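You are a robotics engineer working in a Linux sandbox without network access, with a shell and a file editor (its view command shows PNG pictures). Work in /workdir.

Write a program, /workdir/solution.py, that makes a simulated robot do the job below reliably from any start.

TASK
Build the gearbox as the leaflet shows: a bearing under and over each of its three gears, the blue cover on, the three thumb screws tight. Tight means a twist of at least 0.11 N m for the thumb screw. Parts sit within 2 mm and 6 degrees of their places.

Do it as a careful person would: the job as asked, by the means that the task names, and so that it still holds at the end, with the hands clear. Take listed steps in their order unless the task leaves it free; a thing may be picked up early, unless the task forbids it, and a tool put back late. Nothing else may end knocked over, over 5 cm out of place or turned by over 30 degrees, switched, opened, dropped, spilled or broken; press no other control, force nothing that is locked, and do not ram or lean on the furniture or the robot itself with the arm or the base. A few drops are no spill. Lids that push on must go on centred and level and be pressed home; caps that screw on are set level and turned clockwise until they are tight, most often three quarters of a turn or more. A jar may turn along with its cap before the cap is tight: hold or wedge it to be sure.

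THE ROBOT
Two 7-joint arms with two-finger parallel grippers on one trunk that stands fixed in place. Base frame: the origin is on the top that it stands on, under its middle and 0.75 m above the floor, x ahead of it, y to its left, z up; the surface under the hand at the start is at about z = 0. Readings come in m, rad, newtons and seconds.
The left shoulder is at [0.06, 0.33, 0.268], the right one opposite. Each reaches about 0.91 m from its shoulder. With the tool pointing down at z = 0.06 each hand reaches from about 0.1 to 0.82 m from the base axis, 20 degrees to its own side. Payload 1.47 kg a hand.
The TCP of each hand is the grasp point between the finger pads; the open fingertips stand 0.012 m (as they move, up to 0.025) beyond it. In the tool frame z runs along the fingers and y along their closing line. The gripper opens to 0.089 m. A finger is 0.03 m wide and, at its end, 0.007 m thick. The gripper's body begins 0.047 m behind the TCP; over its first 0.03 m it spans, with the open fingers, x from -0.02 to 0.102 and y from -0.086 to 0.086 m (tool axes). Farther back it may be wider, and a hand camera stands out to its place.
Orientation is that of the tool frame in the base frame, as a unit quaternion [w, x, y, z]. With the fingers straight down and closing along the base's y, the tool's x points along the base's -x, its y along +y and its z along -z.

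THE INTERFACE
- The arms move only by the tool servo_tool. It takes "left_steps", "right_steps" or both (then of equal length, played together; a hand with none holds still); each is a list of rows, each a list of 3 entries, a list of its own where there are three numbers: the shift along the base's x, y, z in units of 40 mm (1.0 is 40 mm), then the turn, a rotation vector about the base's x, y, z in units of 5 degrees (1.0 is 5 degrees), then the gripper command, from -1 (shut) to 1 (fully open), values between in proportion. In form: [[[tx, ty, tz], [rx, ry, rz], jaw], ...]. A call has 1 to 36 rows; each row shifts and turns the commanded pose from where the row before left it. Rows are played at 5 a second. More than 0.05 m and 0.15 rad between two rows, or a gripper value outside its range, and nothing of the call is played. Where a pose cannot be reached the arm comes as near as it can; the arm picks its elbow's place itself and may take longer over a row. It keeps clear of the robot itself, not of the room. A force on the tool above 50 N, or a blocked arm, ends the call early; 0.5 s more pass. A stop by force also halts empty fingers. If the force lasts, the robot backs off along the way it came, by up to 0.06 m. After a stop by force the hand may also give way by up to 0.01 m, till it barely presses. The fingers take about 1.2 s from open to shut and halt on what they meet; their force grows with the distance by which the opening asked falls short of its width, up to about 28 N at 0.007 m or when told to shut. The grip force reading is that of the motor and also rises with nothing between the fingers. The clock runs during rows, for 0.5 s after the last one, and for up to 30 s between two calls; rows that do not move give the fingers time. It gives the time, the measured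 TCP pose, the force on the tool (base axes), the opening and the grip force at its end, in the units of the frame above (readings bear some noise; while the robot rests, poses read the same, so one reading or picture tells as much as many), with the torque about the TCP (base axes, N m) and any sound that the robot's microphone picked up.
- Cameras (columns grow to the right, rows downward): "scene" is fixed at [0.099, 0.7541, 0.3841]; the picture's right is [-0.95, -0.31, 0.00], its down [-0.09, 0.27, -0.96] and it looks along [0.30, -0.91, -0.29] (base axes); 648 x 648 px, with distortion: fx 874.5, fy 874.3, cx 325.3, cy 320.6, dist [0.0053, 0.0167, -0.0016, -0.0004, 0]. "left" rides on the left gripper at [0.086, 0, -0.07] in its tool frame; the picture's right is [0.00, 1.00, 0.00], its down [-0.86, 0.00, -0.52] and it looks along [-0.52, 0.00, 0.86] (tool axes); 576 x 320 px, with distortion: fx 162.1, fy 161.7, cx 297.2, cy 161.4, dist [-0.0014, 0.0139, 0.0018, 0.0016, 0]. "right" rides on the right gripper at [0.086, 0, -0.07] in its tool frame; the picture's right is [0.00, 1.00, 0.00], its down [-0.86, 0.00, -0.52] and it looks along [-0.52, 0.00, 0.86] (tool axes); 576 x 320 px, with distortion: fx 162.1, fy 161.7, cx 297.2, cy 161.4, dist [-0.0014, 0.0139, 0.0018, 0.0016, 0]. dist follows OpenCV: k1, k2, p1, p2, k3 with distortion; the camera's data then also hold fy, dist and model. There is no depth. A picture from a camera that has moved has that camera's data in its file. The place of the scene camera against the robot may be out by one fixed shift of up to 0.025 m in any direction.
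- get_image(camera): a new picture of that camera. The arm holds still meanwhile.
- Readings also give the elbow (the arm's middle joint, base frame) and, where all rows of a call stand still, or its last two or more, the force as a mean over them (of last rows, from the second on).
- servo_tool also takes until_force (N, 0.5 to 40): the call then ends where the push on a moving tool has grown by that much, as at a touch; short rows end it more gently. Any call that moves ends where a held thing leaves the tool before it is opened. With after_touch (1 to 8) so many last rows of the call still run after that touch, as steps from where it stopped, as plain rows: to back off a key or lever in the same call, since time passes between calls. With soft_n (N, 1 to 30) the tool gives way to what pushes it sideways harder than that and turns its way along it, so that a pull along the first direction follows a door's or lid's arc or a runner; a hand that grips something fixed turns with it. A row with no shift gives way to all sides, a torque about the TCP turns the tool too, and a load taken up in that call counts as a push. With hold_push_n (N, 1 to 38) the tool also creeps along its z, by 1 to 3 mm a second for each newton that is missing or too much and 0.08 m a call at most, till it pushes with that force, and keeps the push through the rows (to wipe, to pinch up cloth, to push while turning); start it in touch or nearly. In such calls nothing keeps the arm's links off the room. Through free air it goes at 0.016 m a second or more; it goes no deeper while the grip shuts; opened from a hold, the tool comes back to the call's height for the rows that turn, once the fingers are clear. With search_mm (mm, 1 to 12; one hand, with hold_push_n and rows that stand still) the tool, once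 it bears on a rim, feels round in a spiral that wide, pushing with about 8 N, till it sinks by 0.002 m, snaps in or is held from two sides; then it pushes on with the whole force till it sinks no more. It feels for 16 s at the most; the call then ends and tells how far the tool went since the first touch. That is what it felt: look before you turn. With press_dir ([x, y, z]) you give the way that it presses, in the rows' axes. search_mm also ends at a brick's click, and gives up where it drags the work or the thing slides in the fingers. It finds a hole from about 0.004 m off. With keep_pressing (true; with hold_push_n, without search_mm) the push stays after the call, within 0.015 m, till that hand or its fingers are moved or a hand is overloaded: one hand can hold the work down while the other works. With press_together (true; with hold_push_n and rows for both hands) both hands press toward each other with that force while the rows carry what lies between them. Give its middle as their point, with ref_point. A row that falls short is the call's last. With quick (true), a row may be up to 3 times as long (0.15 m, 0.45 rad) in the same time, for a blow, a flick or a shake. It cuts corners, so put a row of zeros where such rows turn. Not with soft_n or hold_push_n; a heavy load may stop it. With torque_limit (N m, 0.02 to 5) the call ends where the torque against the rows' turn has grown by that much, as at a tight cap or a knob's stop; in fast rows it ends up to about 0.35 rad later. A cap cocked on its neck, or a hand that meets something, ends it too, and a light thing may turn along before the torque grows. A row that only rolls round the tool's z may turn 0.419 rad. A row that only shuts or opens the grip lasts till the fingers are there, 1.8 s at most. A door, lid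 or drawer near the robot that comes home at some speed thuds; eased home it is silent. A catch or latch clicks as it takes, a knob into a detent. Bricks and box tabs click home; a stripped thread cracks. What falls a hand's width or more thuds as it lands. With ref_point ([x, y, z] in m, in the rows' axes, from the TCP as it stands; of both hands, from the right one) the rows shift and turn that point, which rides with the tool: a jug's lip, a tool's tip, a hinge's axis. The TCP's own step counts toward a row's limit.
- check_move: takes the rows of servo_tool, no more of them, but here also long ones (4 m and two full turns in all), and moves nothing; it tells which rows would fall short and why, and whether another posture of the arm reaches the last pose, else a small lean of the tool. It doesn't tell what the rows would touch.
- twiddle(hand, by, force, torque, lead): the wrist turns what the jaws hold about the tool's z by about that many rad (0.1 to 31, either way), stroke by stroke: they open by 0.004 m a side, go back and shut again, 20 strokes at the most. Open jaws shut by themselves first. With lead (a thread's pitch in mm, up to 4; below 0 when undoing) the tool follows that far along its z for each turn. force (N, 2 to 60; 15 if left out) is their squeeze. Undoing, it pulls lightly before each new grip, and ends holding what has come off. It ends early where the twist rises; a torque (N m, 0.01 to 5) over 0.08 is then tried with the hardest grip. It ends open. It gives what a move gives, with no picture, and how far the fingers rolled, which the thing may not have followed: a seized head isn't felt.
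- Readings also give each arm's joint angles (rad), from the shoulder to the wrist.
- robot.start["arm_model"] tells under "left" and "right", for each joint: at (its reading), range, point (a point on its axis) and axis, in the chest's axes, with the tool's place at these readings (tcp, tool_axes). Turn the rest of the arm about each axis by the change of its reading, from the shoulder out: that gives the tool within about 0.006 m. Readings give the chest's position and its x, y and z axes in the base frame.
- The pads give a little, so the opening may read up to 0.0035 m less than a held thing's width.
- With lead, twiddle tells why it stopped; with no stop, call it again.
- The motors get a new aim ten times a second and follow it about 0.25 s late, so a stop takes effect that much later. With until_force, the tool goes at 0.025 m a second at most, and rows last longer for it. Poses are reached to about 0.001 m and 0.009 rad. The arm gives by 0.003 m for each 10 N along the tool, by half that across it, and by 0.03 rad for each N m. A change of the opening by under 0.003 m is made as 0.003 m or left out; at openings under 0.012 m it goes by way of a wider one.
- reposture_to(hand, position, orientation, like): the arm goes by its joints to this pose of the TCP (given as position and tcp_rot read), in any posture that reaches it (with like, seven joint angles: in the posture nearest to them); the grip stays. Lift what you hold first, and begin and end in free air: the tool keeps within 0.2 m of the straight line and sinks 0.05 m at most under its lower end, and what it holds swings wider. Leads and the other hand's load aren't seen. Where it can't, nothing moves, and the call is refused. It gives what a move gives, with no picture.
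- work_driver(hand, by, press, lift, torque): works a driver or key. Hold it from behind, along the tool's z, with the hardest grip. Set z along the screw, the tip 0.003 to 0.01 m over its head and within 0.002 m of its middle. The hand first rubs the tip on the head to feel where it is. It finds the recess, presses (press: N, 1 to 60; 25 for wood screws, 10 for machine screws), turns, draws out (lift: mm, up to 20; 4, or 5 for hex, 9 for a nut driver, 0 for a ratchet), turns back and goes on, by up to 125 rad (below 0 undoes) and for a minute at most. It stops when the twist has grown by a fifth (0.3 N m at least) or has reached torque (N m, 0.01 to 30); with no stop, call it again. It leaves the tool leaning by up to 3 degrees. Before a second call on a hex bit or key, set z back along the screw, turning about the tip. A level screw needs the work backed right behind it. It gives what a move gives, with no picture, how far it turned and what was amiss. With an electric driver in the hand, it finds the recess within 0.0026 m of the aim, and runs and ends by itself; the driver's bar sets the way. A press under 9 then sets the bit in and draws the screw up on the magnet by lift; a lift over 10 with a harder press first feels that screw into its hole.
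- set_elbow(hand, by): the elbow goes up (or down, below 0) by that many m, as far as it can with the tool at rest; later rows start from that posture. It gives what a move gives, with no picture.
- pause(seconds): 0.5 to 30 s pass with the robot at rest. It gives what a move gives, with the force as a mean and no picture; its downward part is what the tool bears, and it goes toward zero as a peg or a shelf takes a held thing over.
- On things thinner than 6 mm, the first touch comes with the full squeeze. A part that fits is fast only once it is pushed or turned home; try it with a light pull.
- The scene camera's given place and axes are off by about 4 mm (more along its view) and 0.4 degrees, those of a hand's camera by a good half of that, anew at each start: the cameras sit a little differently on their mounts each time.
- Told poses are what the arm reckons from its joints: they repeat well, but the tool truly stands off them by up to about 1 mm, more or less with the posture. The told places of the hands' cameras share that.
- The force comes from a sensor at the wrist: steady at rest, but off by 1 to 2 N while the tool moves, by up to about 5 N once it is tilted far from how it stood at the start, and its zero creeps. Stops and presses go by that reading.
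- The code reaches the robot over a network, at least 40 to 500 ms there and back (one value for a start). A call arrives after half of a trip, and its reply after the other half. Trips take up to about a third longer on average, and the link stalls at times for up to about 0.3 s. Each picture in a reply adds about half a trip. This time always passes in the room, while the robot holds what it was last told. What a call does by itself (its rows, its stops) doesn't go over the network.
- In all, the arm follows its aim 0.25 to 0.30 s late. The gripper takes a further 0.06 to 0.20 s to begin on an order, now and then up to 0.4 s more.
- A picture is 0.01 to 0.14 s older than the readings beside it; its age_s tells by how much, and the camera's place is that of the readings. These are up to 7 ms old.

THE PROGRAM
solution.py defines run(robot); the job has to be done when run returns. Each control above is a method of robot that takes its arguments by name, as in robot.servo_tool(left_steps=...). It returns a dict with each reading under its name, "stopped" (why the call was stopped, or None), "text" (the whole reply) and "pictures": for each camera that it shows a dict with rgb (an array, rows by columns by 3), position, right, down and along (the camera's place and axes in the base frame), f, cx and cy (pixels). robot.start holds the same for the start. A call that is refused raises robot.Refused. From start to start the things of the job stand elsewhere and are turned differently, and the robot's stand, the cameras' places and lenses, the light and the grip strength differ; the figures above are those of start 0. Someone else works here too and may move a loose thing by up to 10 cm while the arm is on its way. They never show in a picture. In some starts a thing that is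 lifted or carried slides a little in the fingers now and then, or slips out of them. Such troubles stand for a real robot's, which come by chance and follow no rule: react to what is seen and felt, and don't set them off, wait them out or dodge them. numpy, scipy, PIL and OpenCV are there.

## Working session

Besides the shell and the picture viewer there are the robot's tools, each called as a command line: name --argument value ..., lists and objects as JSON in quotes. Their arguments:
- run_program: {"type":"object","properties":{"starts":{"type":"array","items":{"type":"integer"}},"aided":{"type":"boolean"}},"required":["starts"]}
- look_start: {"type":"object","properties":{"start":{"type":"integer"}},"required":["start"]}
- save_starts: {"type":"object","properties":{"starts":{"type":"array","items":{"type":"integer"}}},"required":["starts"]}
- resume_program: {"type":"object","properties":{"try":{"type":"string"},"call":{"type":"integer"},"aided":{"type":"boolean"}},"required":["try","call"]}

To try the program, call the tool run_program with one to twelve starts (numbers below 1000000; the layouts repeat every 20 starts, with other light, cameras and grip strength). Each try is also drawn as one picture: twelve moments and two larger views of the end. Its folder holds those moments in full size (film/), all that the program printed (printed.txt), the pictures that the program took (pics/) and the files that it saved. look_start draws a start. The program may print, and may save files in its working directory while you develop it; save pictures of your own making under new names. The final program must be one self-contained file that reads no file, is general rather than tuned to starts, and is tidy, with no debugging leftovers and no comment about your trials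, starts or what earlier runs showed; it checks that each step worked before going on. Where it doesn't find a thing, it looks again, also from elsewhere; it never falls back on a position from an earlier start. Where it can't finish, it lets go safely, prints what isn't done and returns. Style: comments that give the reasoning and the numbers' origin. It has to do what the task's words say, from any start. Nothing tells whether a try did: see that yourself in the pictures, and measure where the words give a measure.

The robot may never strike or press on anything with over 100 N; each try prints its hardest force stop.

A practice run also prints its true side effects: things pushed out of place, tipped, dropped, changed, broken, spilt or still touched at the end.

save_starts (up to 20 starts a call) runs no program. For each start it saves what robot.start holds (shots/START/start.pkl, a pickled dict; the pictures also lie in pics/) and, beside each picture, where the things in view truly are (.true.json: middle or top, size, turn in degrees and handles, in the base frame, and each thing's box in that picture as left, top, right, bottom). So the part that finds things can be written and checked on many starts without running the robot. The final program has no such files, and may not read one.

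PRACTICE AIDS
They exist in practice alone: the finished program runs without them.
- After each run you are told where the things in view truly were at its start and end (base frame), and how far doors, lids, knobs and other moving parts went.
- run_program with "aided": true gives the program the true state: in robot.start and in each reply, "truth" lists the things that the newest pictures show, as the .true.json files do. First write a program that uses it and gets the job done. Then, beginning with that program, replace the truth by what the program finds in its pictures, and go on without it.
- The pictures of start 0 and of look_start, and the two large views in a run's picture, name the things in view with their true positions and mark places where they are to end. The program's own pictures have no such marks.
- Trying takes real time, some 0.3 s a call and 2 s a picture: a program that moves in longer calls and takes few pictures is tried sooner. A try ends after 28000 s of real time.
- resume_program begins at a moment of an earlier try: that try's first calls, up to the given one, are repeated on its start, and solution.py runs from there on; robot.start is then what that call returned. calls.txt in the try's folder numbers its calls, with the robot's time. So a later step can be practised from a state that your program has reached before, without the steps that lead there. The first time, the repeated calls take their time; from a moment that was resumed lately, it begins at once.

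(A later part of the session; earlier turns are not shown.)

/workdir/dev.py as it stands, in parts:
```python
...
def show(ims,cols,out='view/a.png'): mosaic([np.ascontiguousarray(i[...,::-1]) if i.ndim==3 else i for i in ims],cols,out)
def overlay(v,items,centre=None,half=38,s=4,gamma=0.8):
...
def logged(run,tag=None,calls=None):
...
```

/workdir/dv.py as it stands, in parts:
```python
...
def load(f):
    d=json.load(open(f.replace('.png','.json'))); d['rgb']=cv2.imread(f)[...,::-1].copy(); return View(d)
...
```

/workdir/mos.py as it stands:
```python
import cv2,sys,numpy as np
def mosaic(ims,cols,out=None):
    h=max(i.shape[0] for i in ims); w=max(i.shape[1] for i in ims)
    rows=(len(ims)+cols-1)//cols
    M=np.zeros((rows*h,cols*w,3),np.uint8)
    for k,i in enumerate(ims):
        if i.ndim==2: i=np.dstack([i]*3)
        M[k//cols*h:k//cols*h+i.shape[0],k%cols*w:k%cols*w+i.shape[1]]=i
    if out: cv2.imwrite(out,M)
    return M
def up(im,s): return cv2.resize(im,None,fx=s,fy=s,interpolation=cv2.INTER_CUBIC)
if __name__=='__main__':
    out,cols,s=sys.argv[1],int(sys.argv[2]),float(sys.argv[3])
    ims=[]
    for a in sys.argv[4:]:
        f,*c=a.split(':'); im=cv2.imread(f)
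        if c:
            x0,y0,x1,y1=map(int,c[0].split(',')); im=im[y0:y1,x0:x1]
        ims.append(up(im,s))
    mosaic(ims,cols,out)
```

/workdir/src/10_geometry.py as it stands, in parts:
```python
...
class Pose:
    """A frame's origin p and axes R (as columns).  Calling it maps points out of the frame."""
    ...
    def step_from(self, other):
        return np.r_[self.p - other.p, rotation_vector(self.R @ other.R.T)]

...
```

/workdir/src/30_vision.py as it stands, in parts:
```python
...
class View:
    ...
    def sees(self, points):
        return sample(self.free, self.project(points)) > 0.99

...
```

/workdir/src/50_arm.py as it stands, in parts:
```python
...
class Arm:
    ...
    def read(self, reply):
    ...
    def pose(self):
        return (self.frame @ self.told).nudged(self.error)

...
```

run_program --starts '[0,2,4,5,6,7,8,9]'

```text
start 0: the program ran to its end; ended at 1655 s after 753 calls; force stops 0; side effects: none; picture: runs/017_start0/film.png
truly, at the start (base frame, m): large bearing middle [0.265, 0.055, 0.028], turned -90.0 degrees; large bearing middle [0.265, 0.115, 0.028], turned -90.0 degrees; small bearing middle [0.265, -0.2, 0.028], turned -90.0 degrees; small bearing middle [0.265, -0.25, 0.028], turned -90.0 degrees; small bearing middle [0.325, -0.2, 0.028], turned -90.0 degrees; small bearing middle [0.325, -0.25, 0.028], turned -90.0 degrees; differential gear middle [0.188, -0.126, 0.018], turned 156.0 degrees; idler shaft middle [0.446, 0.173, 0.028], turned 145.0 degrees; idler gear middle [0.176, 0.089, 0.005], turned -77.0 degrees; top shaft middle [0.258, 0.207, 0.022], turned -151.0 degrees; gearbox cover middle [0.423, -0.217, 0.032], turned -5.0 degrees; thumb screw middle [0.302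, 0.134, 0.024], turned -113.0 degrees; thumb screw middle [0.461, 0.137, 0.024], turned -77.0 degrees; thumb screw middle [0.465, 0.049, 0.024], turned 23.0 degrees; lower gearbox half middle [0.35, -0.069, 0.023], turned -90.0 degrees; gearbox leaflet middle [0.617, -0.064, 0.133], turned -90.0 degrees
truly, at the end (base frame, m): differential gear middle [0.35, -0.045, 0.036], turned -109.0 degrees; top shaft middle [0.352, -0.109, 0.042], turned -175.0 degrees; gearbox cover middle [0.351, -0.067, 0.045], turned -89.0 degrees; thumb screw middle [0.385, -0.103, 0.04], turned -88.0 degrees; thumb screw middle [0.319, -0.105, 0.04], turned -28.0 degrees; thumb screw middle [0.35, -0.008, 0.04], turned 92.0 degrees; gear grease tub middle [0.61, -0.62, 0.015], turned -85.0 degrees
Again: the thumb screw slipped out of the fingers
calls 753 sim 1655.2 wall 2870 cpu 71 {'servo_tool': 1399, 'get_image': 83, 'set_elbow': 3, 'check_move': 9, 'twiddle': 1225}

start 2: the program ran to its end; ended at 403 s after 222 calls; force stops 0; side effects: none; picture: runs/017_start2/film.png
truly, at the start (base frame, m): large bearing middle [0.265, 0.055, 0.028], turned -90.0 degrees; large bearing middle [0.265, 0.115, 0.028], turned -90.0 degrees; small bearing middle [0.265, -0.2, 0.028], turned -90.0 degrees; small bearing middle [0.265, -0.25, 0.028], turned -90.0 degrees; small bearing middle [0.325, -0.2, 0.028], turned -90.0 degrees; small bearing middle [0.325, -0.25, 0.028], turned -90.0 degrees; differential gear middle [0.368, 0.216, 0.017], turned -138.0 degrees; idler shaft middle [0.421, -0.142, 0.028], turned 6.0 degrees; idler gear middle [0.309, 0.085, 0.021], turned 113.0 degrees; top shaft middle [0.266, 0.183, 0.038], turned -118.0 degrees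; gearbox cover middle [0.42, -0.29, 0.032], turned 57.0 degrees; thumb screw middle [0.276, -0.106, 0.024], turned -151.0 degrees; thumb screw middle [0.283, -0.164, 0.024], turned 154.0 degrees; thumb screw middle [0.221, -0.135, 0.024], turned 125.0 degrees; lower gearbox half middle [0.35, -0.069, 0.023], turned -90.0 degrees; gearbox leaflet middle [0.631, -0.035, 0.133], turned -90.0 degrees
truly, at the end (base frame, m): large bearing middle [0.265, 0.055, 0.028], turned -90.0 degrees; large bearing middle [0.265, 0.115, 0.028], turned -90.0 degrees; small bearing middle [0.257, -0.198, 0.025], turned -95.0 degrees; small bearing middle [0.265, -0.25, 0.028], turned -90.0 degrees; small bearing middle [0.35, -0.11, 0.023], turned -76.0 degrees; small bearing middle [0.325, -0.25, 0.028], turned -90.0 degrees; differential gear middle [0.368, 0.216, 0.017], turned -138.0 degrees; idler shaft middle [0.421, -0.142, 0.028], turned 6.0 degrees; idler gear middle [0.309, 0.085, 0.021], turned 113.0 degrees; top shaft middle [0.266, 0.183, 0.038], turned -118.0 degrees; gearbox cover middle [0.394, -0.228, 0.032], turned 56.0 degrees; thumb screw middle [0.275, -0.105, 0.024], turned 135.0 degrees; thumb screw middle [0.283, -0.163, 0.024], turned 81.0 degrees; thumb screw middle [0.222, -0.135, 0.024], turned 53.0 degrees; lower gearbox half middle [0.35, -0.069, 0.023], turned -90.0 degrees; gearbox parts board middle [0.35, -0.075, 0.015], turned -90.0 degrees
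Again: the fingers did not close on the small bearing as they should
Again: the fingers did not close on the small bearing as they should
Again: the fingers met something beside the small bearing
Again: the fingers met something beside the small bearing
Again: the fingers met something beside the small bearing
Again: the fingers met something beside the small bearing
Again: the fingers met something beside the small bearing
Again: the fingers met something beside the small bearing
EXC Stuck("the idler's lower bearing could not be put in")
calls 222 sim 403.4 wall 389 cpu 49 {'servo_tool': 218, 'get_image': 38, 'set_elbow': 3, 'check_move': 3}

start 4: the program ran to its end; ended at 776 s after 471 calls; force stops 0; side effects: none; picture: runs/017_start4/film.png
truly, at the start (base frame, m): large bearing middle [0.265, 0.055, 0.028], turned -90.0 degrees; large bearing middle [0.265, 0.115, 0.028], turned -90.0 degrees; small bearing middle [0.265, -0.2, 0.028], turned -90.0 degrees; small bearing middle [0.265, -0.25, 0.028], turned -90.0 degrees; small bearing middle [0.325, -0.2, 0.028], turned -90.0 degrees; small bearing middle [0.325, -0.25, 0.028], turned -90.0 degrees; differential gear middle [0.331, 0.078, 0.033], turned 50.0 degrees; idler shaft middle [0.422, -0.097, 0.028], turned 132.0 degrees; idler gear middle [0.35, 0.157, 0.021], turned 119.0 degrees; top shaft middle [0.472, 0.203, 0.022], turned -18.0 degrees; gearbox cover middle [0.414, -0.325, 0.032], turned -64.0 degrees; thumb screw middle [0.187, -0.06, 0.008], turned -135.0 degrees; thumb screw middle [0.164, 0.062, 0.008], turned 76.0 degrees; thumb screw middle [0.197, -0.116, 0.014], turned -169.0 degrees; lower gearbox half middle [0.35, -0.069, 0.023], turned -90.0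 degrees; gearbox parts board middle [0.35, -0.075, 0.015], turned -90.0 degrees
truly, at the end (base frame, m): large bearing middle [0.265, 0.115, 0.028], turned -90.0 degrees; small bearing middle [0.257, -0.197, 0.025], turned -98.0 degrees; small bearing middle [0.351, -0.086, 0.04], turned -75.0 degrees; small bearing middle [0.35, -0.111, 0.023], turned -74.0 degrees; differential gear middle [0.35, -0.048, 0.036], turned 35.0 degrees; idler shaft middle [0.35, -0.086, 0.031], turned 131.0 degrees; idler gear middle [0.35, -0.087, 0.031], turned 134.0 degrees; top shaft middle [0.35, -0.111, 0.042], turned -63.0 degrees; gearbox cover middle [0.414, -0.325, 0.032], turned -64.0 degrees; thumb screw middle [0.187, -0.06, 0.008], turned -135.0 degrees; thumb screw middle [0.164, 0.062, 0.008], turned 76.0 degrees; thumb screw middle [0.197, -0.116, 0.014], turned -171.0 degrees; lower gearbox half middle [0.35, -0.069, 0.023], turned -90.0 degrees; gearbox parts board middle [0.35, -0.075, 0.015], turned -90.0 degrees; gearbox leaflet middle [0.626, -0.048, 0.133], turned -90.0 degrees; gear grease tub middle [0.61, -0.62, 0.015], turned -85.0 degrees
Again: the fingers did not close on the small bearing as they should
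Again: the fingers did not close on the small bearing as they should
Again: the small bearing has moved
Again: the small bearing has moved
Again: the fingers did not close on the small bearing as they should
Again: the fingers did not close on the small bearing as they should
Again: the small bearing has moved
Again: the small bearing has moved
Again: the small bearing has moved
EXC Stuck("the top shaft's upper bearing could not be put in")
calls 471 sim 776.3 wall 672 cpu 97 {'servo_tool': 411, 'get_image': 71, 'set_elbow': 3, 'check_move': 13}

start 5: the program ran to its end; ended at 1045 s after 652 calls; force stops 0; side effects: none; picture: runs/017_start5/film.png
truly, at the start (base frame, m): large bearing middle [0.265, 0.205, 0.028], turned -90.0 degrees; large bearing middle [0.265, 0.265, 0.028], turned -90.0 degrees; small bearing middle [0.265, -0.05, 0.028], turned -90.0 degrees; small bearing middle [0.265, -0.1, 0.028], turned -90.0 degrees; small bearing middle [0.325, -0.05, 0.028], turned -90.0 degrees; small bearing middle [0.325, -0.1, 0.028], turned -90.0 degrees; differential gear middle [0.295, 0.356, 0.019], turned 123.0 degrees; idler shaft middle [0.226, 0.095, 0.028], turned 37.0 degrees; idler gear middle [0.373, 0.276, 0.021], turned -64.0 degrees; top shaft middle [0.378, 0.186, 0.038], turned 99.0 degrees; gearbox cover middle [0.394, -0.163, 0.032], turned -90.0 degrees; thumb screw middle [0.192, 0.248, 0.008], turned 1.0 degrees; thumb screw middle [0.23, 0.16, 0.024], turned 175.0 degrees; thumb screw middle [0.424, 0.266, 0.024], turned 143.0 degrees; gearbox leaflet middle [0.622, 0.031, 0.133], turned -88.0 degrees; lower gearbox half middle [0.35, 0.081, 0.023], turned -90.0 degrees
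truly, at the end (base frame, m): differential gear middle [0.35, 0.102, 0.036], turned 114.0 degrees; top shaft middle [0.35, 0.039, 0.042], turned 83.0 degrees; gearbox cover middle [0.35, 0.081, 0.045], turned -90.0 degrees; thumb screw middle [0.192, 0.248, 0.008], turned 1.0 degrees; thumb screw middle [0.35, 0.14, 0.044], turned -162.0 degrees; thumb screw middle [0.317, 0.044, 0.044], turned -176.0 degrees; gear grease tub middle [0.61, -0.47, 0.015], turned -85.0 degrees; copper grease tub middle [0.595, -0.535, 0.015], turned -100.0 degrees; thin shock oil bottle middle [0.695, -0.415, 0.051], turned -115.0 degrees; medium shock oil bottle middle [0.686, -0.467, 0.051], turned -90.0 degrees; thick shock oil bottle middle [0.695, -0.519, 0.051], turned -65.0 degrees
Again: the small bearing slipped out of the fingers
Again: the hands cannot get at the thumb screw
Again: the hands cannot get at the thumb screw
Again: the hands cannot get at the thumb screw
Again: the hands cannot get at the thumb screw
Again: the hands cannot get at the thumb screw
Again: the hands cannot get at the thumb screw
Again: the hands cannot get at the thumb screw
Again: the hands cannot get at the thumb screw
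EXC Stuck('thumb screw 3 could not be put in')
calls 652 sim 1044.8 wall 1006 cpu 85 {'servo_tool': 734, 'get_image': 80, 'check_move': 47, 'set_elbow': 5}

start 6: the program did not end by itself; ended at 128 s after 77 calls; force stops 0; side effects: none; picture: runs/017_start6/film.png
truly, at the start (base frame, m): large bearing middle [0.265, 0.055, 0.028], turned -90.0 degrees; large bearing middle [0.265, 0.115, 0.028], turned -90.0 degrees; small bearing middle [0.265, -0.2, 0.028], turned -90.0 degrees; small bearing middle [0.265, -0.25, 0.028], turned -90.0 degrees; small bearing middle [0.325, -0.2, 0.028], turned -90.0 degrees; small bearing middle [0.325, -0.25, 0.028], turned -90.0 degrees; differential gear middle [0.275, 0.2, 0.02], turned -171.0 degrees; idler shaft middle [0.476, 0.131, 0.028], turned -42.0 degrees; idler gear middle [0.215, 0.102, 0.021], turned 66.0 degrees; top shaft middle [0.193, 0.015, 0.022], turned 95.0 degrees; gearbox cover middle [0.422, -0.239, 0.032], turned -90.0 degrees; thumb screw middle [0.315, 0.068, 0.024], turned -151.0 degrees; thumb screw middle [0.182, -0.17, 0.008], turned 145.0 degrees; thumb screw middle [0.221, -0.109, 0.024], turned 13.0 degrees; lower gearbox half middle [0.35, -0.069, 0.023], turned -90.0 degrees; gearbox parts board middle [0.35, -0.075, 0.015], turned -90.0 degrees
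truly, at the end (base frame, m): large bearing middle [0.265, 0.055, 0.028], turned -90.0 degrees; large bearing middle [0.265, 0.115, 0.028], turned -90.0 degrees; small bearing middle [0.265, -0.2, 0.028], turned -90.0 degrees; small bearing middle [0.265, -0.25, 0.028], turned -90.0 degrees; small bearing middle [0.325, -0.2, 0.028], turned -90.0 degrees; small bearing middle [0.325, -0.25, 0.028], turned -90.0 degrees; differential gear middle [0.275, 0.2, 0.02], turned -171.0 degrees; idler shaft middle [0.476, 0.131, 0.028], turned -43.0 degrees; idler gear middle [0.215, 0.102, 0.021], turned 66.0 degrees; top shaft middle [0.193, 0.015, 0.022], turned 95.0 degrees; gearbox cover middle [0.422, -0.239, 0.032], turned -90.0 degrees; thumb screw middle [0.315, 0.068, 0.024], turned -151.0 degrees; thumb screw middle [0.182, -0.17, 0.008], turned 145.0 degrees; thumb screw middle [0.221, -0.109, 0.024], turned 13.0 degrees; lower gearbox half middle [0.35, -0.069, 0.023], turned -90.0 degrees; gearbox parts board middle [0.35, -0.075, 0.015], turned -90.0 degrees

start 7: the program ran to its end; ended at 699 s after 488 calls; force stops 0; side effects: none; picture: runs/017_start7/film.png
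truly, at the start (base frame, m): large bearing middle [0.265, 0.155, 0.028], turned -90.0 degrees; large bearing middle [0.265, 0.215, 0.028], turned -90.0 degrees; small bearing middle [0.265, -0.1, 0.028], turned -90.0 degrees; small bearing middle [0.265, -0.15, 0.028], turned -90.0 degrees; small bearing middle [0.325, -0.1, 0.028], turned -90.0 degrees; small bearing middle [0.325, -0.15, 0.028], turned -90.0 degrees; differential gear middle [0.212, -0.087, 0.033], turned -8.0 degrees; idler shaft middle [0.197, 0.265, 0.012], turned 54.0 degrees; idler gear middle [0.18, 0.225, 0.005], turned 99.0 degrees; top shaft middle [0.465, 0.247, 0.038], turned -3.0 degrees; gearbox cover middle [0.422, -0.139, 0.032], turned -90.0 degrees; thumb screw middle [0.429, 0.12, 0.024], turned 36.0 degrees; thumb screw middle [0.475, 0.181, 0.024], turned 115.0 degrees; thumb screw middle [0.183, 0.166, 0.008], turned 148.0 degrees; gearbox leaflet middle [0.625, 0.027, 0.133], turned -91.0 degrees; lower gearbox half middle [0.35, 0.031, 0.023], turned -90.0 degrees
truly, at the end (base frame, m): large bearing middle [0.265, 0.215, 0.028], turned -90.0 degrees; small bearing middle [0.283, -0.081, 0.02], turned -113.0 degrees; small bearing middle [0.35, 0.014, 0.023], turned -75.0 degrees; small bearing middle [0.326, -0.1, 0.028], turned -91.0 degrees; small bearing middle [0.35, -0.01, 0.023], turned -60.0 degrees; differential gear middle [0.349, 0.053, 0.036], turned 23.0 degrees; idler shaft middle [0.35, 0.014, 0.031], turned 37.0 degrees; idler gear middle [0.18, 0.225, 0.005], turned 99.0 degrees; top shaft middle [0.35, -0.009, 0.042], turned -39.0 degrees; gearbox cover middle [0.422, -0.139, 0.032], turned -90.0 degrees; thumb screw middle [0.43, 0.12, 0.024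], turned -37.0 degrees; thumb screw middle [0.475, 0.182, 0.024], turned 40.0 degrees; thumb screw middle [0.183, 0.166, 0.008], turned 148.0 degrees; lower gearbox half middle [0.35, 0.032, 0.023], turned -90.0 degrees; gearbox parts board middle [0.35, 0.025, 0.015], turned -90.0 degrees
Again: the small bearing slipped out of the fingers
Again: the small bearing slipped out of the fingers
Again: the top shaft does not go in
Again: the hands cannot get at the idler gear
Again: the hands cannot get at the idler gear
Again: the hands cannot get at the idler gear
Again: the hands cannot get at the idler gear
Again: the hands cannot get at the idler gear
Again: the hands cannot get at the idler gear
Again: the hands cannot get at the idler gear
Again: the hands cannot get at the idler gear
EXC Stuck('the idler gear could not be put in')
calls 488 sim 698.9 wall 833 cpu 87 {'servo_tool': 549, 'get_image': 53, 'check_move': 63, 'set_elbow': 1}

start 8: the program ran to its end; ended at 1626 s after 698 calls; force stops 0; side effects: none; picture: runs/017_start8/film.png
truly, at the start (base frame, m): large bearing middle [0.265, 0.205, 0.028], turned -90.0 degrees; large bearing middle [0.265, 0.265, 0.028], turned -90.0 degrees; small bearing middle [0.265, -0.05, 0.028], turned -90.0 degrees; small bearing middle [0.265, -0.1, 0.028], turned -90.0 degrees; small bearing middle [0.325, -0.05, 0.028], turned -90.0 degrees; small bearing middle [0.325, -0.1, 0.028], turned -90.0 degrees; differential gear middle [0.195, -0.023, 0.02], turned 120.0 degrees; idler shaft middle [0.39, 0.262, 0.028], turned 132.0 degrees; idler gear middle [0.255, 0.35, 0.005], turned 83.0 degrees; top shaft middle [0.418, 0.014, 0.038], turned -116.0 degrees; gearbox cover middle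 [0.414, -0.126, 0.032], turned 65.0 degrees; thumb screw middle [0.452, 0.003, 0.024], turned 109.0 degrees; thumb screw middle [0.332, 0.33, 0.024], turned 65.0 degrees; thumb screw middle [0.288, 0.141, 0.024], turned -113.0 degrees; gearbox leaflet middle [0.611, 0.03, 0.133], turned -90.0 degrees; lower gearbox half middle [0.35, 0.081, 0.023], turned -90.0 degrees
truly, at the end (base frame, m): differential gear middle [0.351, 0.104, 0.036], turned -118.0 degrees; top shaft middle [0.351, 0.041, 0.042], turned -117.0 degrees; gearbox cover middle [0.351, 0.082, 0.045], turned -90.0 degrees; thumb screw middle [0.318, 0.046, 0.04], turned 176.0 degrees; thumb screw middle [0.384, 0.046, 0.04], turned 47.0 degrees; thumb screw middle [0.351, 0.142, 0.04], turned 122.0 degrees; copper grease tub middle [0.595, -0.535, 0.015], turned -100.0 degrees; gear grease tub middle [0.61, -0.47, 0.015], turned -85.0 degrees
calls 698 sim 1625.5 wall 2602 cpu 73 {'servo_tool': 1243, 'get_image': 85, 'check_move': 9, 'set_elbow': 10, 'twiddle': 1102}

start 9: the program ran to its end; ended at 1569 s after 644 calls; force stops 0; side effects: none; picture: runs/017_start9/film.png
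truly, at the start (base frame, m): large bearing middle [0.265, 0.105, 0.028], turned -90.0 degrees; large bearing middle [0.265, 0.165, 0.028], turned -90.0 degrees; small bearing middle [0.265, -0.15, 0.028], turned -90.0 degrees; small bearing middle [0.265, -0.2, 0.028], turned -90.0 degrees; small bearing middle [0.325, -0.15, 0.028], turned -90.0 degrees; small bearing middle [0.325, -0.2, 0.028], turned -90.0 degrees; differential gear middle [0.371, 0.261, 0.017], turned 55.0 degrees; idler shaft middle [0.415, 0.141, 0.028], turned -20.0 degrees; idler gear middle [0.416, 0.019, 0.021], turned 177.0 degrees; top shaft middle [0.188, -0.002, 0.022], turned -4.0 degrees; gearbox cover middle [0.422, -0.189, 0.032], turned -90.0 degrees; thumb screw middle [0.437, 0.075, 0.024], turned 1.0 degrees; thumb screw middle [0.211, 0.175, 0.024], turned 93.0 degrees; thumb screw middle [0.361, -0.134, 0.024], turned -28.0 degrees; gearbox leaflet middle [0.618, -0.022, 0.133], turned -91.0 degrees; lower gearbox half middle [0.35, -0.019, 0.023], turned -90.0 degrees
truly, at the end (base frame, m): differential gear middle [0.351, 0.002, 0.036], turned 24.0 degrees; top shaft middle [0.35, -0.061, 0.042], turned 9.0 degrees; gearbox cover middle [0.35, -0.019, 0.045], turned -91.0 degrees; thumb screw middle [0.317, -0.055, 0.04], turned 177.0 degrees; thumb screw middle [0.383, -0.056, 0.04], turned -45.0 degrees; thumb screw middle [0.351, 0.04, 0.04], turned 45.0 degrees; gear grease tub middle [0.61, -0.57, 0.015], turned -85.0 degrees; copper grease tub middle [0.595, -0.635, 0.015], turned -100.0 degrees
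Again: the cover slipped out of the fingers
calls 644 sim 1568.9 wall 2327 cpu 64 {'servo_tool': 1039, 'get_image': 98, 'set_elbow': 5, 'check_move': 6, 'twiddle': 1038}
```

```bash
cd /workdir; echo ---6; cat runs/017_start6/printed.txt | tail -5; cat runs/017_start6/trace.txt | tail -3; tail -3 runs/017_start6/calls.txt; dmesg 2>/dev/null | tail -3; cat /sys/fs/cgroup/memory.events 2>/dev/null; cat /sys/fs/cgroup/memory.peak /sys/fs/cgroup/memory.max 2>/dev/null; echo ---2; sed -n '/checkpoint 1$/,$p' runs/017_start2/trace.txt | cut -c1-220 | head -30
```

```text
---6
75 126.2 s get_image
76 128.0 s servo_tool
77 128.1 s get_image
---2
#109 t218 === checkpoint 1
#118 t239 found the idler's lower bearing [ -85.08 -125.41   27.5 ] [0. 0. 1.] 0.74
#119 t239 plan small bearing left 0.03 0 pick [0. 0.]/75 place [0. 0.]/90 29.0 19 [ 0.    0.   21.76]
#121 t242 take small bearing [-0.02 -0.01  0.  ] 0.69 0.74 True
#127 t251 gripped 0.0 [ 0.71 -0.32  2.08] [1.3, 0.9, 3.9]
#129 t254 SETBACK the fingers did not close on the small bearing as they should [ -85.56 -125.23   64.14]
#136 t265 found the idler's lower bearing [ -85.55 -125.42   27.5 ] [0. 0. 1.] 0.76
#137 t265 plan small bearing left 0.03 0 pick [0. 0.]/75 place [0. 0.]/90 29.0 19 [ 0.    0.   21.76]
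#139 t269 take small bearing [0.05 0.27 0.  ] 0.68 0.76 True
#142 t275 gripped 0.0 [ 1.37 -2.62  5.55] [0.7, -0.2, 6.9]
#144 t278 SETBACK the fingers did not close on the small bearing as they should [ -85.48 -126.44   63.81]
#159 t309 found the idler's lower bearing [ -24.55 -174.97   27.5 ] [0. 0. 1.] 0.76
#160 t309 plan small bearing right 0.05 0 pick [0. 0.]/-120 place [0. 0.]/-90 29.0 19 [ 0.    0.   21.76]
#162 t312 take small bearing [-0.21  0.44  0.  ] 0.66 0.76 True
#165 t316 SETBACK the fingers met something beside the small bearing [ -25.04 -175.34   63.47]
#171 t326 found the idler's lower bearing [ -24.79 -174.88   27.5 ] [0. 0. 1.] 0.75
#172 t326 plan small bearing right 0.05 0 pick [0. 0.]/-120 place [0. 0.]/-90 29.0 19 [ 0.    0.   21.76]
#174 t330 take small bearing [0.17 0.36 0.  ] 0.69 0.75 True
#176 t333 SETBACK the fingers met something beside the small bearing [ -24.53 -175.01   64.03]
#182 t343 found the idler's lower bearing [ -24.8  -174.89   27.5 ] [0. 0. 1.] 0.74
#183 t343 plan small bearing right 0.05 0 pick [0. 0.]/-120 place [0. 0.]/-90 29.0 19 [ 0.    0.   21.76]
#185 t347 take small bearing [0.07 0.23 0.  ] 0.65 0.74 True
#187 t350 SETBACK the fingers met something beside the small bearing [ -25.43 -175.08   63.56]
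#193 t360 found the idler's lower bearing [ -24.8  -174.89   27.5 ] [0. 0. 1.] 0.74
#194 t360 plan small bearing right 0.05 0 pick [0. 0.]/-120 place [0. 0.]/-90 29.0 19 [ 0.    0.   21.76]
#196 t364 take small bearing [0.04 0.27 0.  ] 0.65 0.74 True
#199 t368 SETBACK the fingers met something beside the small bearing [ -25.75 -175.32   62.92]
#205 t378 found the idler's lower bearing [ -24.81 -174.89   27.5 ] [0. 0. 1.] 0.75
#206 t378 plan small bearing right 0.05 0 pick [0. 0.]/-120 place [0. 0.]/-90 29.0 19 [ 0.    0.   21.76]
#208 t382 take small bearing [-0.04  0.23  0.  ] 0.67 0.75 True
```

```bash
cd /workdir && for s in 0 8 9; do echo "--- $s"; sed -n '/checkpoint 14$/,$p' runs/017_start$s/trace.txt | grep -v checkpoint | cut -c1-200 | sed 's/the twist at the wrist rose to the torque asked for/ROSE/' | awk '{ $1=""; print}' | head -$((s==0?40:0)); grep twist runs/017_start$s/trace.txt | grep -v twiddle | grep '0\.1' | cut -c1-220; done
```

```text
--- 0
 t1014 screw [-1.5 67.1 25.6] 0.42 True
 t1028 twist 0.01 [0.03, 0.03, 0.02] 16.0 28.1 [0.8, 1.6, -1.3]
 twiddle: fingers rolled: 18.5 | strokes: 7
 t1100 screw [-1.2 66.97 23.14] 0.43 True
 t1111 twist 0.01 [0.04, 0.04, 0.04] 16.0 27.7 [1.6, -1.3, -1.3]
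 twiddle: fingers rolled: 18.448 | strokes: 8 | stopped: ROSE
 t1190 screw [-1.24 66.5 21.5 ] 0.42 True
 t1219 twist 0.02 [0.14, 0.13, 0.09, 0.13, 0.09, 0.07, 0.11, 0.08, 0.09, 0.15, 0.15, 0.11, 0.11, 0.07, 0.12, 0.12, 0.13, 0.15, 0.15, 0.14, 0.1, 0.07, 0.11, 0.14, 0.14] 15.6 28.2 [3.9, 2.2, -1.6]
 t1224 screw [-31.64 -30.9 28. ] 0.37 True
 t1235 twist 0.01 [0.02, 0.03, 0.03] 15.6 27.8 [0.0, 0.8, -1.1]
 twiddle: fingers rolled: 19.373 | strokes: 7
 t1310 screw [-31.51 -30.6 26.17] 0.35 True
 t1326 twist 0.0 [0.03, 0.02, 0.02] 16.0 27.8 [0.5, 1.1, -1.6]
 twiddle: fingers rolled: 17.942 | strokes: 8 | stopped: ROSE
 t1403 screw [-31.69 -30.73 23.97] 0.36 True
 t1430 twist 0.01 [0.11, 0.13, 0.11, 0.12, 0.1, 0.08, 0.08, 0.1, 0.11, 0.13, 0.14, 0.12, 0.11, 0.07, 0.09, 0.1, 0.13, 0.16] 16.0 28.2 [-3.9, 0.7, 0.0]
 t1436 screw [ 35.18 -27.24 26.62] 0.13 True
 t1447 twist 0.01 [0.02, 0.03, 0.02] 15.6 27.8 [0.7, -1.0, -1.6]
 twiddle: fingers rolled: 19.199 | strokes: 7
 t1520 screw [ 35.66 -27.61 23.74] 0.57 True
 t1533 twist 0.0 [0.01, 0.02, 0.01] 16.0 27.9 [-0.4, 1.5, -1.7]
 twiddle: fingers rolled: 17.837 | strokes: 8 | stopped: ROSE
 t1611 screw [ 34.97 -28.94 22.69] 0.53 True
 t1646 twist -0.01 [0.11, 0.1, 0.07, 0.07, 0.06, 0.09, 0.12, 0.12, 0.1, 0.09, 0.07, 0.04, 0.08, 0.09, 0.11, 0.1, 0.12, 0.08, 0.08, 0.04, 0.09, 0.09, 0.09, 0.11, 0.09] 16.0 28.0 [-2.3, 1.4, -1.1]
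#630 t1219 twist 0.02 [0.14, 0.13, 0.09, 0.13, 0.09, 0.07, 0.11, 0.08, 0.09, 0.15, 0.15, 0.11, 0.11, 0.07, 0.12, 0.12, 0.13, 0.15, 0.15, 0.14, 0.1, 0.07, 0.11, 0.14, 0.14] 15.6 28.2 [3.9, 2.2, -1.6]
#688 t1430 twist 0.01 [0.11, 0.13, 0.11, 0.12, 0.1, 0.08, 0.08, 0.1, 0.11, 0.13, 0.14, 0.12, 0.11, 0.07, 0.09, 0.1, 0.13, 0.16] 16.0 28.2 [-3.9, 0.7, 0.0]
#750 t1646 twist -0.01 [0.11, 0.1, 0.07, 0.07, 0.06, 0.09, 0.12, 0.12, 0.1, 0.09, 0.07, 0.04, 0.08, 0.09, 0.11, 0.1, 0.12, 0.08, 0.08, 0.04, 0.09, 0.09, 0.09, 0.11, 0.09] 16.0 28.0 [-2.3, 1.4, -1.1]
--- 8
#588 t1075 twist 0.0 [0.02, 0.01, 0.02] 16.1 28.4 [-0.1, 0.7, 0.3]
#601 t1159 twist 0.0 [0.03, 0.03, 0.02] 15.6 27.6 [0.4, 2.9, -0.1]
#616 t1248 twist 0.0 [0.11, 0.06, 0.11, 0.14] 15.6 28.0 [1.7, 0.3, -0.1]
#639 t1346 twist -0.01 [0.0, 0.01, 0.0] 15.6 28.0 [-0.3, 0.0, -0.1]
#657 t1437 twist 0.0 [0.12, 0.09, 0.07, 0.13, 0.12, 0.18] 16.1 27.9 [-1.0, -0.1, 0.7]
#666 t1451 twist 0.01 [0.02, 0.03, 0.01] 16.1 27.5 [0.2, 0.6, 0.1]
#679 t1532 twist 0.0 [0.01, 0.01, 0.02] 15.6 28.2 [-0.3, -0.1, 0.3]
#695 t1618 twist -0.01 [0.06, 0.01, 0.09, 0.07, 0.08, 0.13] 16.1 27.8 [-0.1, -0.1, 0.6]
--- 9
#537 t1072 twist 0.01 [0.01, 0.03, 0.02] 15.8 26.8 [-1.1, 0.5, -0.1]
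#553 t1168 twist 0.02 [0.1, 0.11, 0.11, 0.11, 0.11, 0.17] 15.5 26.7 [0.2, 0.8, 0.0]
#596 t1362 twist 0.01 [0.05, 0.06, -0.01, 0.05, 0.07, 0.06, 0.06, 0.07, 0.11, 0.07, 0.11, 0.12, 0.16] 15.5 27.0 [-0.4, 0.3, 0.5]
#618 t1463 twist 0.01 [0.01, 0.02, 0.03] 15.8 27.0 [-0.3, 0.7, 0.1]
#641 t1561 twist 0.01 [0.03, 0.05, 0.06, 0.09, 0.06, 0.12, 0.09, 0.1, 0.15] 15.5 27.3 [-0.6, 0.6, 0.3]
```

```bash
cd /workdir && sed -n '1,/checkpoint 1$/p' runs/017_start2/trace.txt | cut -c1-200; echo; grep -n "gripped\|take small\|plan small" runs/017_start4/trace.txt | head -24 | cut -c1-150
python3 - <<'E'
exec(open('/workdir/dev.py').read())
for r in ['017_start%d'%i for i in (0,2,4,5,7,8,9)]:
    D=pickle.load(open(f'runs/{r}/log.pkl','rb'))
    out=[]
    for side in('right','left'):
        V=[v for v in D['views'] if v['side']==side]
        a,b=Pose(V[0]['mp'],V[0]['mR']),Pose(V[-1]['mp'],V[-1]['mR'])
        m=[v['mp'] for v in V]; u=[m[0]]+[y for x,y in zip(m,m[1:]) if np.linalg.norm(x-y)>1e-6]
        out.append(' '.join(str((x-u[0]).round(1)) for x in u[1:]))
    print(r,out)
E
```

```text
#76 t129 cover [ 419.7  -289.77   33.5 ] [ 0. -0.  1.] 0.77
#76 t129 differential gear [367.77 216.2   16.35] [-0. -0.  1.] 0.87
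#76 t129 idler gear [309.21  85.08  21.  ] [-0. -0.  1.] 0.81
#76 t129 top shaft [265.95 183.36  37.8 ] [ 0. -0.  1.] 0.63
#76 t129 idler shaft [ 421.03 -141.75   27.85] [-0.  0.  1.] 0.63
#76 t129 thumb screw [ 274.13 -104.98   24.  ] [0.72 0.7  0.  ] 0.48
#76 t129 thumb screw [ 282.44 -162.11   23.93] [ 0.99 -0.16  0.  ] 0.48
#76 t129 thumb screw [ 221.27 -134.41   24.  ] [ 0.8  -0.61  0.  ] 0.48
#76 t129 MISSING []
#76 t129 === checkpoint 0
#83 t172 found the top shaft's lower bearing [ -24.81 -125.2    27.5 ] [0. 0. 1.] 0.73
#86 t182 plan small bearing right 1.03 0 pick [0. 0.]/-105 place [0. 0.]/-90 29.0 19 [-6.    0.   21.76]
#88 t189 take small bearing [-0.52  0.58  0.  ] 0.67 0.73 True
#93 t196 gripped 18.4 [-0.28 -0.06 -0.09] [0.4, 0.3, -0.3]
#96 t201 load small bearing 18.4 [0.66 0.67 0.64] [ 0.15  0.11 -0.25] [-0.27  0.43 -3.13] True
#96 t201 housing [-0.    0.02  0.  ] 0.02 0.77 True
#100 t206   feel start [0.55 0.07 6.47] [0.5, -0.1, -0.3] 18.4
#101 t208   feel down [0.85 0.07 3.37] [0.0, 0.0, -0.1] 18.4
#102 t209   feel {'hold_push_n': 5} [0.85 0.07 3.27] [-4.3, -3.3, 10.6] 18.4
#103 t210   feel down [0.55 0.17 1.67] [0.2, 0.4, -0.2] 18.4
#109 t218 seated small bearing [ 0.46  0.06 -0.5   0.73 -1.07 -0.08] 0.74 0.73
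#109 t218 === checkpoint 1

12:#86 t173 plan small bearing right 1.03 0 pick [0. 0.]/-105 place [0. 0.]/-90 29.0 19 [-6.    0.   21.76]
13:#88 t180 take small bearing [-0.01  0.84  0.  ] 0.71 0.72 True
14:#93 t186 gripped 18.4 [ 0.17 -0.13 -0.13] [0.0, 0.0, 0.1]
24:#118 t226 plan small bearing left 0.02 0 pick [0. 0.]/75 place [0. 0.]/90 29.0 19 [ 0.    0.   21.76]
25:#120 t228 take small bearing [-0.09 -0.55  0.  ] 0.68 0.73 True
26:#123 t233 gripped 0.0 [ 1.06 -1.66  5.71] [1.3, -0.1, 7.2]
29:#141 t265 plan small bearing right 0.05 0 pick [0. 0.]/-120 place [0. 0.]/-90 29.0 19 [ 0.    0.   21.76]
30:#143 t268 take small bearing [-0.2   0.12  0.  ] 0.71 0.82 True
31:#146 t272 gripped 18.9 [0.29 0.26 0.03] [-0.1, 0.2, -0.2]
41:#173 t309 gripped 23.2 [-0.22 -0.41  0.08] [-0.2, 0.4, 0.3]
51:#202 t348 gripped 9.7 [ 0.22 -0.28  0.49] [-0.1, 0.2, -0.2]
61:#229 t386 gripped 14.3 [-0.39 -0.1   0.15] [0.1, 0.3, 0.0]
71:#260 t434 gripped 9.7 [ 0.52  0.22 -0.23] [0.2, 0.6, -0.5]
81:#286 t476 gripped 27.3 [0.18 0.08 0.56] [0.4, 0.5, -0.4]
89:#306 t507 plan small bearing left 0.72 0 pick [0. 0.]/75 place [0. 0.]/90 29.0 19 [ 0.    0.   19.96]
90:#308 t510 take small bearing [-0.43 -1.03  0.  ] 0.63 0.73 True
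91:#314 t518 gripped 18.4 [-0.17  0.07  0.54] [0.5, 0.5, -0.3]
99:#380 t619 no plan small bearing 0 0
100:#381 t619 plan small bearing right 7.93 0 pick [-0. -8.]/177 place [-17.  10.]/-120 29.0 19 [ 7.    0.   22.46]
101:#383 t626 take small bearing [2.09 0.64 0.  ] 0.59 0.47 True
102:#390 t636 gripped 0.0 [-0.77  0.48  0.01] [0.3, 0.2, 0.1]
105:#398 t648 no plan small bearing 0 0
106:#399 t648 plan small bearing right 6.7 0 pick [ -0. -20.]/179 place [-2.  4.]/-150 29.0 19 [-10.     0.    19.46]
107:#401 t656 take small bearing [-3.67 -0.38  0.  ] 0.47 0.55 True
017_start0 ['[-0.8  0.5  0.4] [-0.8  0.5  0.1]', '[-2.3  2.3 -0.1] [-2.3  2.3 -0.2]']
017_start2 ['[ 2.9 -2.4 -3.8] [ 2.9 -2.4 -3.9]', '[-2.8 -0.   0.6] [-2.8 -0.  -0.8]']
017_start4 ['[-1.2  1.2  0.7] [-1.2  1.2  0.7]', '[-0.7  3.4 -0.3] [-0.7  3.4 -0.4]']
017_start5 ['[ 1.7 -0.5 -0.3] [ 1.7 -0.5 -0.3]', '[ 1.8 -0.2 -1.6] [ 1.8 -0.2 -1.9]']
017_start7 ['[-0.1  0.7  0.5] [-0.1  0.7  0.2]', '[0.8 2.5 1.7] [0.8 2.5 1.4]']
017_start8 ['[ 2.   1.3 -4.2] [ 2.   1.3 -3.9]', '[-3.3 -0.6  3.4] [-3.3 -0.6  3.2]']
017_start9 ['[ 1.6 -0.2 -3.3] [ 1.6 -0.2 -3.2]', '[-0.9  1.6 -1.5] [-0.9  1.6 -1.7]']
```

```bash
cd /workdir && cat > calls.py <<'E'
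import pickle,sys,numpy as np
r,a,b=sys.argv[1],int(sys.argv[2]),int(sys.argv[3])
for c in pickle.load(open(f'/workdir/runs/{r}/log.pkl','rb'))['calls']:
    if a<=c['n']<=b:
        o,kw=c['out'],c['kw']
        s='left' if 'left_steps' in kw or kw.get('hand')=='left' else 'right'
        rows=kw.get(s+'_steps',[])
        print(c['n'],c['name'],s,len(rows),(np.sum([x[0] for x in rows],0)*40).round(1) if rows else '',round(rows[-1][2],2) if rows else '',{k:v for k,v in kw.items() if 'steps' not in k and k!='press_dir'},'->',
          c['text'][:300] if c['text'] else (o['time'],o[s+'_position'],o[s+'_force'],o[s+'_gripper_width'],o[s+'_joint angles'] if len(sys.argv)>4 else '',str(o['stopped'])[:30]))
E
python3 calls.py 017_start4 118 125 j; python3 calls.py 017_start2 120 129; python3 - <<'E'
exec(open('/workdir/dev.py').read())
for r,cs in (('017_start4',[120,143,308]),('017_start2',[121,139])):
  for v in logged(r,calls=cs): print(r,v.call,(v.pose.step_from(v.before)*(1,1,1,57,57,57)).round(2))
E
```

```text
118 check_move left 25 [ 70.8 109.8 -34.2] 0.58 {} -> every row is in reach
119 servo_tool left 9 [-14.3  -4.5 -18.3] -0.35 {} -> (228.4, [0.2658, -0.2, 0.0645], [-0.1, -0.2, -0.2], 0.0289, [-1.368, -0.644, 2.478, 1.794, 0.504, 0.878, -0.955], 'None')
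121 servo_tool left 4 [-0.4 -0.2 -8.9] -0.35 {'until_force': 5} -> (230.1, [0.2658, -0.2, 0.0552], [0.1, 0.1, -0.2], 0.0289, [-1.374, -0.661, 2.487, 1.796, 0.518, 0.862, -0.963], 'None')
122 servo_tool left 2 [-0.4 -0.2 -1.6] -0.35 {} -> (231.1, [0.2655, -0.2, 0.0542], [0.1, 0.1, 0.1], 0.0289, [-1.374, -0.663, 2.487, 1.796, 0.52, 0.859, -0.963], 'None')
123 servo_tool left 3 [0. 0. 0.] -1.0 {} -> (232.7, [0.2665, -0.2019, 0.0593], [1.3, -0.1, 7.2], 0.0, [-1.365, -0.658, 2.478, 1.794, 0.51, 0.86, -0.955], 'None')
124 servo_tool left 3 [0. 0. 0.] -0.35 {} -> (235.0, [0.2663, -0.2017, 0.0596], [-0.1, 0.0, 0.0], 0.0289, [-1.363, -0.658, 2.477, 1.794, 0.51, 0.862, -0.955], 'None')
125 servo_tool left 1 [ 0.   0.  10.9] -0.35 {} -> (235.8, [0.2653, -0.1997, 0.0643], [0.0, 0.1, 0.0], 0.0289, [-1.354, -0.644, 2.468, 1.803, 0.503, 0.867, -0.951], 'None')
120 servo_tool left 9 [-13.9  -5.9 -18.6] -0.35 {} -> (242.4, [0.266, -0.2007, 0.0652], [-0.1, 0.0, 0.0], 0.0289, '', 'None')
122 servo_tool left 4 [-0.6 -0.3 -9.2] -0.35 {'until_force': 5} -> (244.3, [0.2653, -0.2015, 0.0572], [-0.2, 0.1, -0.2], 0.0289, '', 'None')
123 servo_tool left 2 [ 0.1  0.5 -3.2] -0.35 {} -> (245.4, [0.265, -0.2006, 0.0538], [-0.2, -0.1, 0.0], 0.0289, '', 'None')
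124 servo_tool left 2 [ 0.4 -0.4  0.2] -0.35 {} -> (246.5, [0.265, -0.2006, 0.0538], [-0.3, 0.0, 0.1], 0.0289, '', 'None')
125 servo_tool left 2 [ 0.4 -0.4  0.2] -0.35 {} -> (247.6, [0.2661, -0.2017, 0.0536], [-0.4, 0.1, -0.2], 0.0289, '', 'None')
126 servo_tool left 2 [-0.7  0.7  0.4] -0.35 {} -> (248.7, [0.2649, -0.2007, 0.0535], [0.1, 0.0, 0.0], 0.0289, '', 'None')
127 servo_tool left 3 [0. 0. 0.] -1.0 {} -> (250.9, [0.2661, -0.2013, 0.0561], [1.3, 0.9, 3.9], 0.0, '', 'None')
128 servo_tool left 3 [0. 0. 0.] -0.35 {} -> (253.2, [0.2657, -0.2012, 0.0561], [-0.3, 0.1, -0.2], 0.0289, '', 'None')
129 servo_tool left 1 [-0.   0.  10.9] -0.35 {} -> (254.1, [0.2649, -0.2008, 0.0654], [-0.1, 0.3, -0.5], 0.0289, '', 'None')
017_start4 120 [ 0.3   0.4  -0.32 -0.05  0.07 -0.01]
017_start4 143 [ 0.09  0.18  0.16 -0.01  0.08  0.02]
017_start4 308 [ 0.35 -0.48 -0.35  0.07  0.04  0.07]
017_start2 121 [ 0.41 -0.27  0.85 -0.12 -0.02 -0.05]
017_start2 139 [-0.02  0.12 -0.23 -0.06 -0.1   0.11]
```

```bash
cd /workdir && python3 - <<'E'
exec(open('/workdir/dev.py').read())
for r in ['017_start%d'%i for i in (0,2,4,5,7,8,9)]:
    D=pickle.load(open(f'runs/{r}/log.pkl','rb')); C=D['calls']
    for side in('right','left'):
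        out=[]
        for c,n in zip(C,C[1:]):
            k=c['kw'].get(side+'_steps'); k2=n['kw'].get(side+'_steps')
            if k and k2 and k[-1][2]>-1 and k2[-1][2]==-1 and len(k2)==3:
                p=np.array(c['out'][side+'_position'])*1e3; q=np.array(n['out'][side+'_position'])*1e3
                if 50<p[2]<56 and abs(p[0]-295)<35 and 17<n['out'][side+'_gripper_width']*1e3<25 or n['out'][side+'_gripper_width']<0.002: out.append('(%.0f,%.0f,%.1f|%+.1f|%.1f)'%(*p,q[2]-p[2],n['out'][side+'_gripper_width']*1e3))
        t=[c['out'][side+'_position'][2]*1e3 for c in C if c['kw'].get(side+'_steps') and c['kw'].get('until_force')==3.0][:1]
        f=[c['out'][side+'_force'][2] for c in C if c['kw'].get(side+'_steps') and c['kw'].get('until_force')==3.0][:1]
        print(r[4:],side,'touch',t,f,' '.join(out[:7]))
E
```

```text
start0 right touch [48.4] [0.4] (327,-194,53.1|+0.0|18.4) (326,-249,51.2|+0.0|18.8)
start0 left touch [48.300000000000004] [-0.3] (265,-200,52.8|+0.0|18.4) (265,55,52.6|+0.0|23.9) (264,-251,50.4|-0.1|18.4) (264,115,50.4|+0.0|23.2)
start2 right touch [48.2] [0.7] (327,-194,52.9|+0.0|18.4)
start2 left touch [49.2] [0.1] (265,-201,53.5|+2.6|0.0) (265,-201,54.6|+5.3|0.0)
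start4 right touch [48.099999999999994] [0.3] (327,-194,52.8|-0.2|18.4) (326,-249,52.9|-0.1|18.9) (265,55,52.6|+0.1|23.2) (485,-313,44.7|+0.0|0.0) (497,-313,47.1|+0.3|0.0) (478,-315,43.8|+0.0|0.0)
start4 left touch [48.0] [0.5] (266,-200,54.2|+5.1|0.0) (266,-250,52.4|-0.2|18.4)
start5 right touch [48.2] [0.9] (326,-44,52.6|+0.0|18.9) (266,-50,53.4|+0.2|18.9) (325,-100,53.0|-0.1|18.4) (265,205,52.7|+0.0|23.2) (266,-50,50.5|+0.2|18.9) (265,266,50.9|+0.1|23.2)
start5 left touch [48.4] [1.3] (265,-100,51.7|+0.0|18.4)
start7 right touch [48.2] [0.7] (326,-94,53.0|+0.0|18.9) (265,-94,52.2|+0.0|18.9) (327,-143,53.5|-0.1|18.3) (266,-149,52.2|+1.0|18.3) (265,156,52.7|-0.1|23.2)
start7 left touch [48.300000000000004] [0.5] 
start8 right touch [47.800000000000004] [0.5] (326,-45,52.6|-0.1|18.9) (265,-50,53.6|+0.0|18.9) (265,205,53.7|+0.0|23.2) (266,266,52.2|-0.3|23.2)
start8 left touch [48.2] [0.5] (326,-100,50.5|+0.0|18.4) (266,-100,50.7|+0.5|18.4)
start9 right touch [47.9] [0.7] (265,-150,51.5|+0.1|18.7) (264,105,52.3|+0.0|23.0)
start9 left touch [48.099999999999994] [0.6] (326,-200,51.1|+1.0|18.4) (266,-199,51.0|-0.1|18.4) (264,165,51.6|-0.1|23.0)
```

```bash
cd /workdir && sed -n '/checkpoint 8$/,$p' runs/017_start4/trace.txt | cut -c1-170 | head -12; python3 - <<'E'
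exec(open('/workdir/dev.py').read())
V=logged('017_start4')
ims=[]
for P in (np.array([-93,-122,25.]),np.array([135,-238,19.])):
    for v in sorted([v for v in V if v.call>125 and v.sees(P[None])[0]],key=lambda v:np.linalg.norm(v.pose.p-P))[:4]:
        ims.append(overlay(v,[],P,half=36,s=3))
show(ims,4)
E
```

```text
#328 t538 === checkpoint 8
#380 t619 found the top shaft's upper bearing [ 145.7  -239.12   23.31] [-0.93  0.05  0.37] 0.47
#380 t619 no plan small bearing 0 0
#381 t619 plan small bearing right 7.93 0 pick [-0. -8.]/177 place [-17.  10.]/-120 29.0 19 [ 7.    0.   22.46]
#383 t626 take small bearing [2.09 0.64 0.  ] 0.59 0.47 True
#390 t636 gripped 0.0 [-0.77  0.48  0.01] [0.3, 0.2, 0.1]
#392 t639 SETBACK the fingers did not close on the small bearing as they should [ 135.33 -238.3    67.96]
#398 t648 found the top shaft's upper bearing [ 144.15 -238.62   24.53] [-0.98  0.02  0.18] 0.55
#398 t648 no plan small bearing 0 0
#399 t648 plan small bearing right 6.7 0 pick [ -0. -20.]/179 place [-2.  4.]/-150 29.0 19 [-10.     0.    19.46]
#401 t656 take small bearing [-3.67 -0.38  0.  ] 0.47 0.55 True
#401 t656 SETBACK the small bearing has moved [ 146.81 -238.68   70.91]
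```

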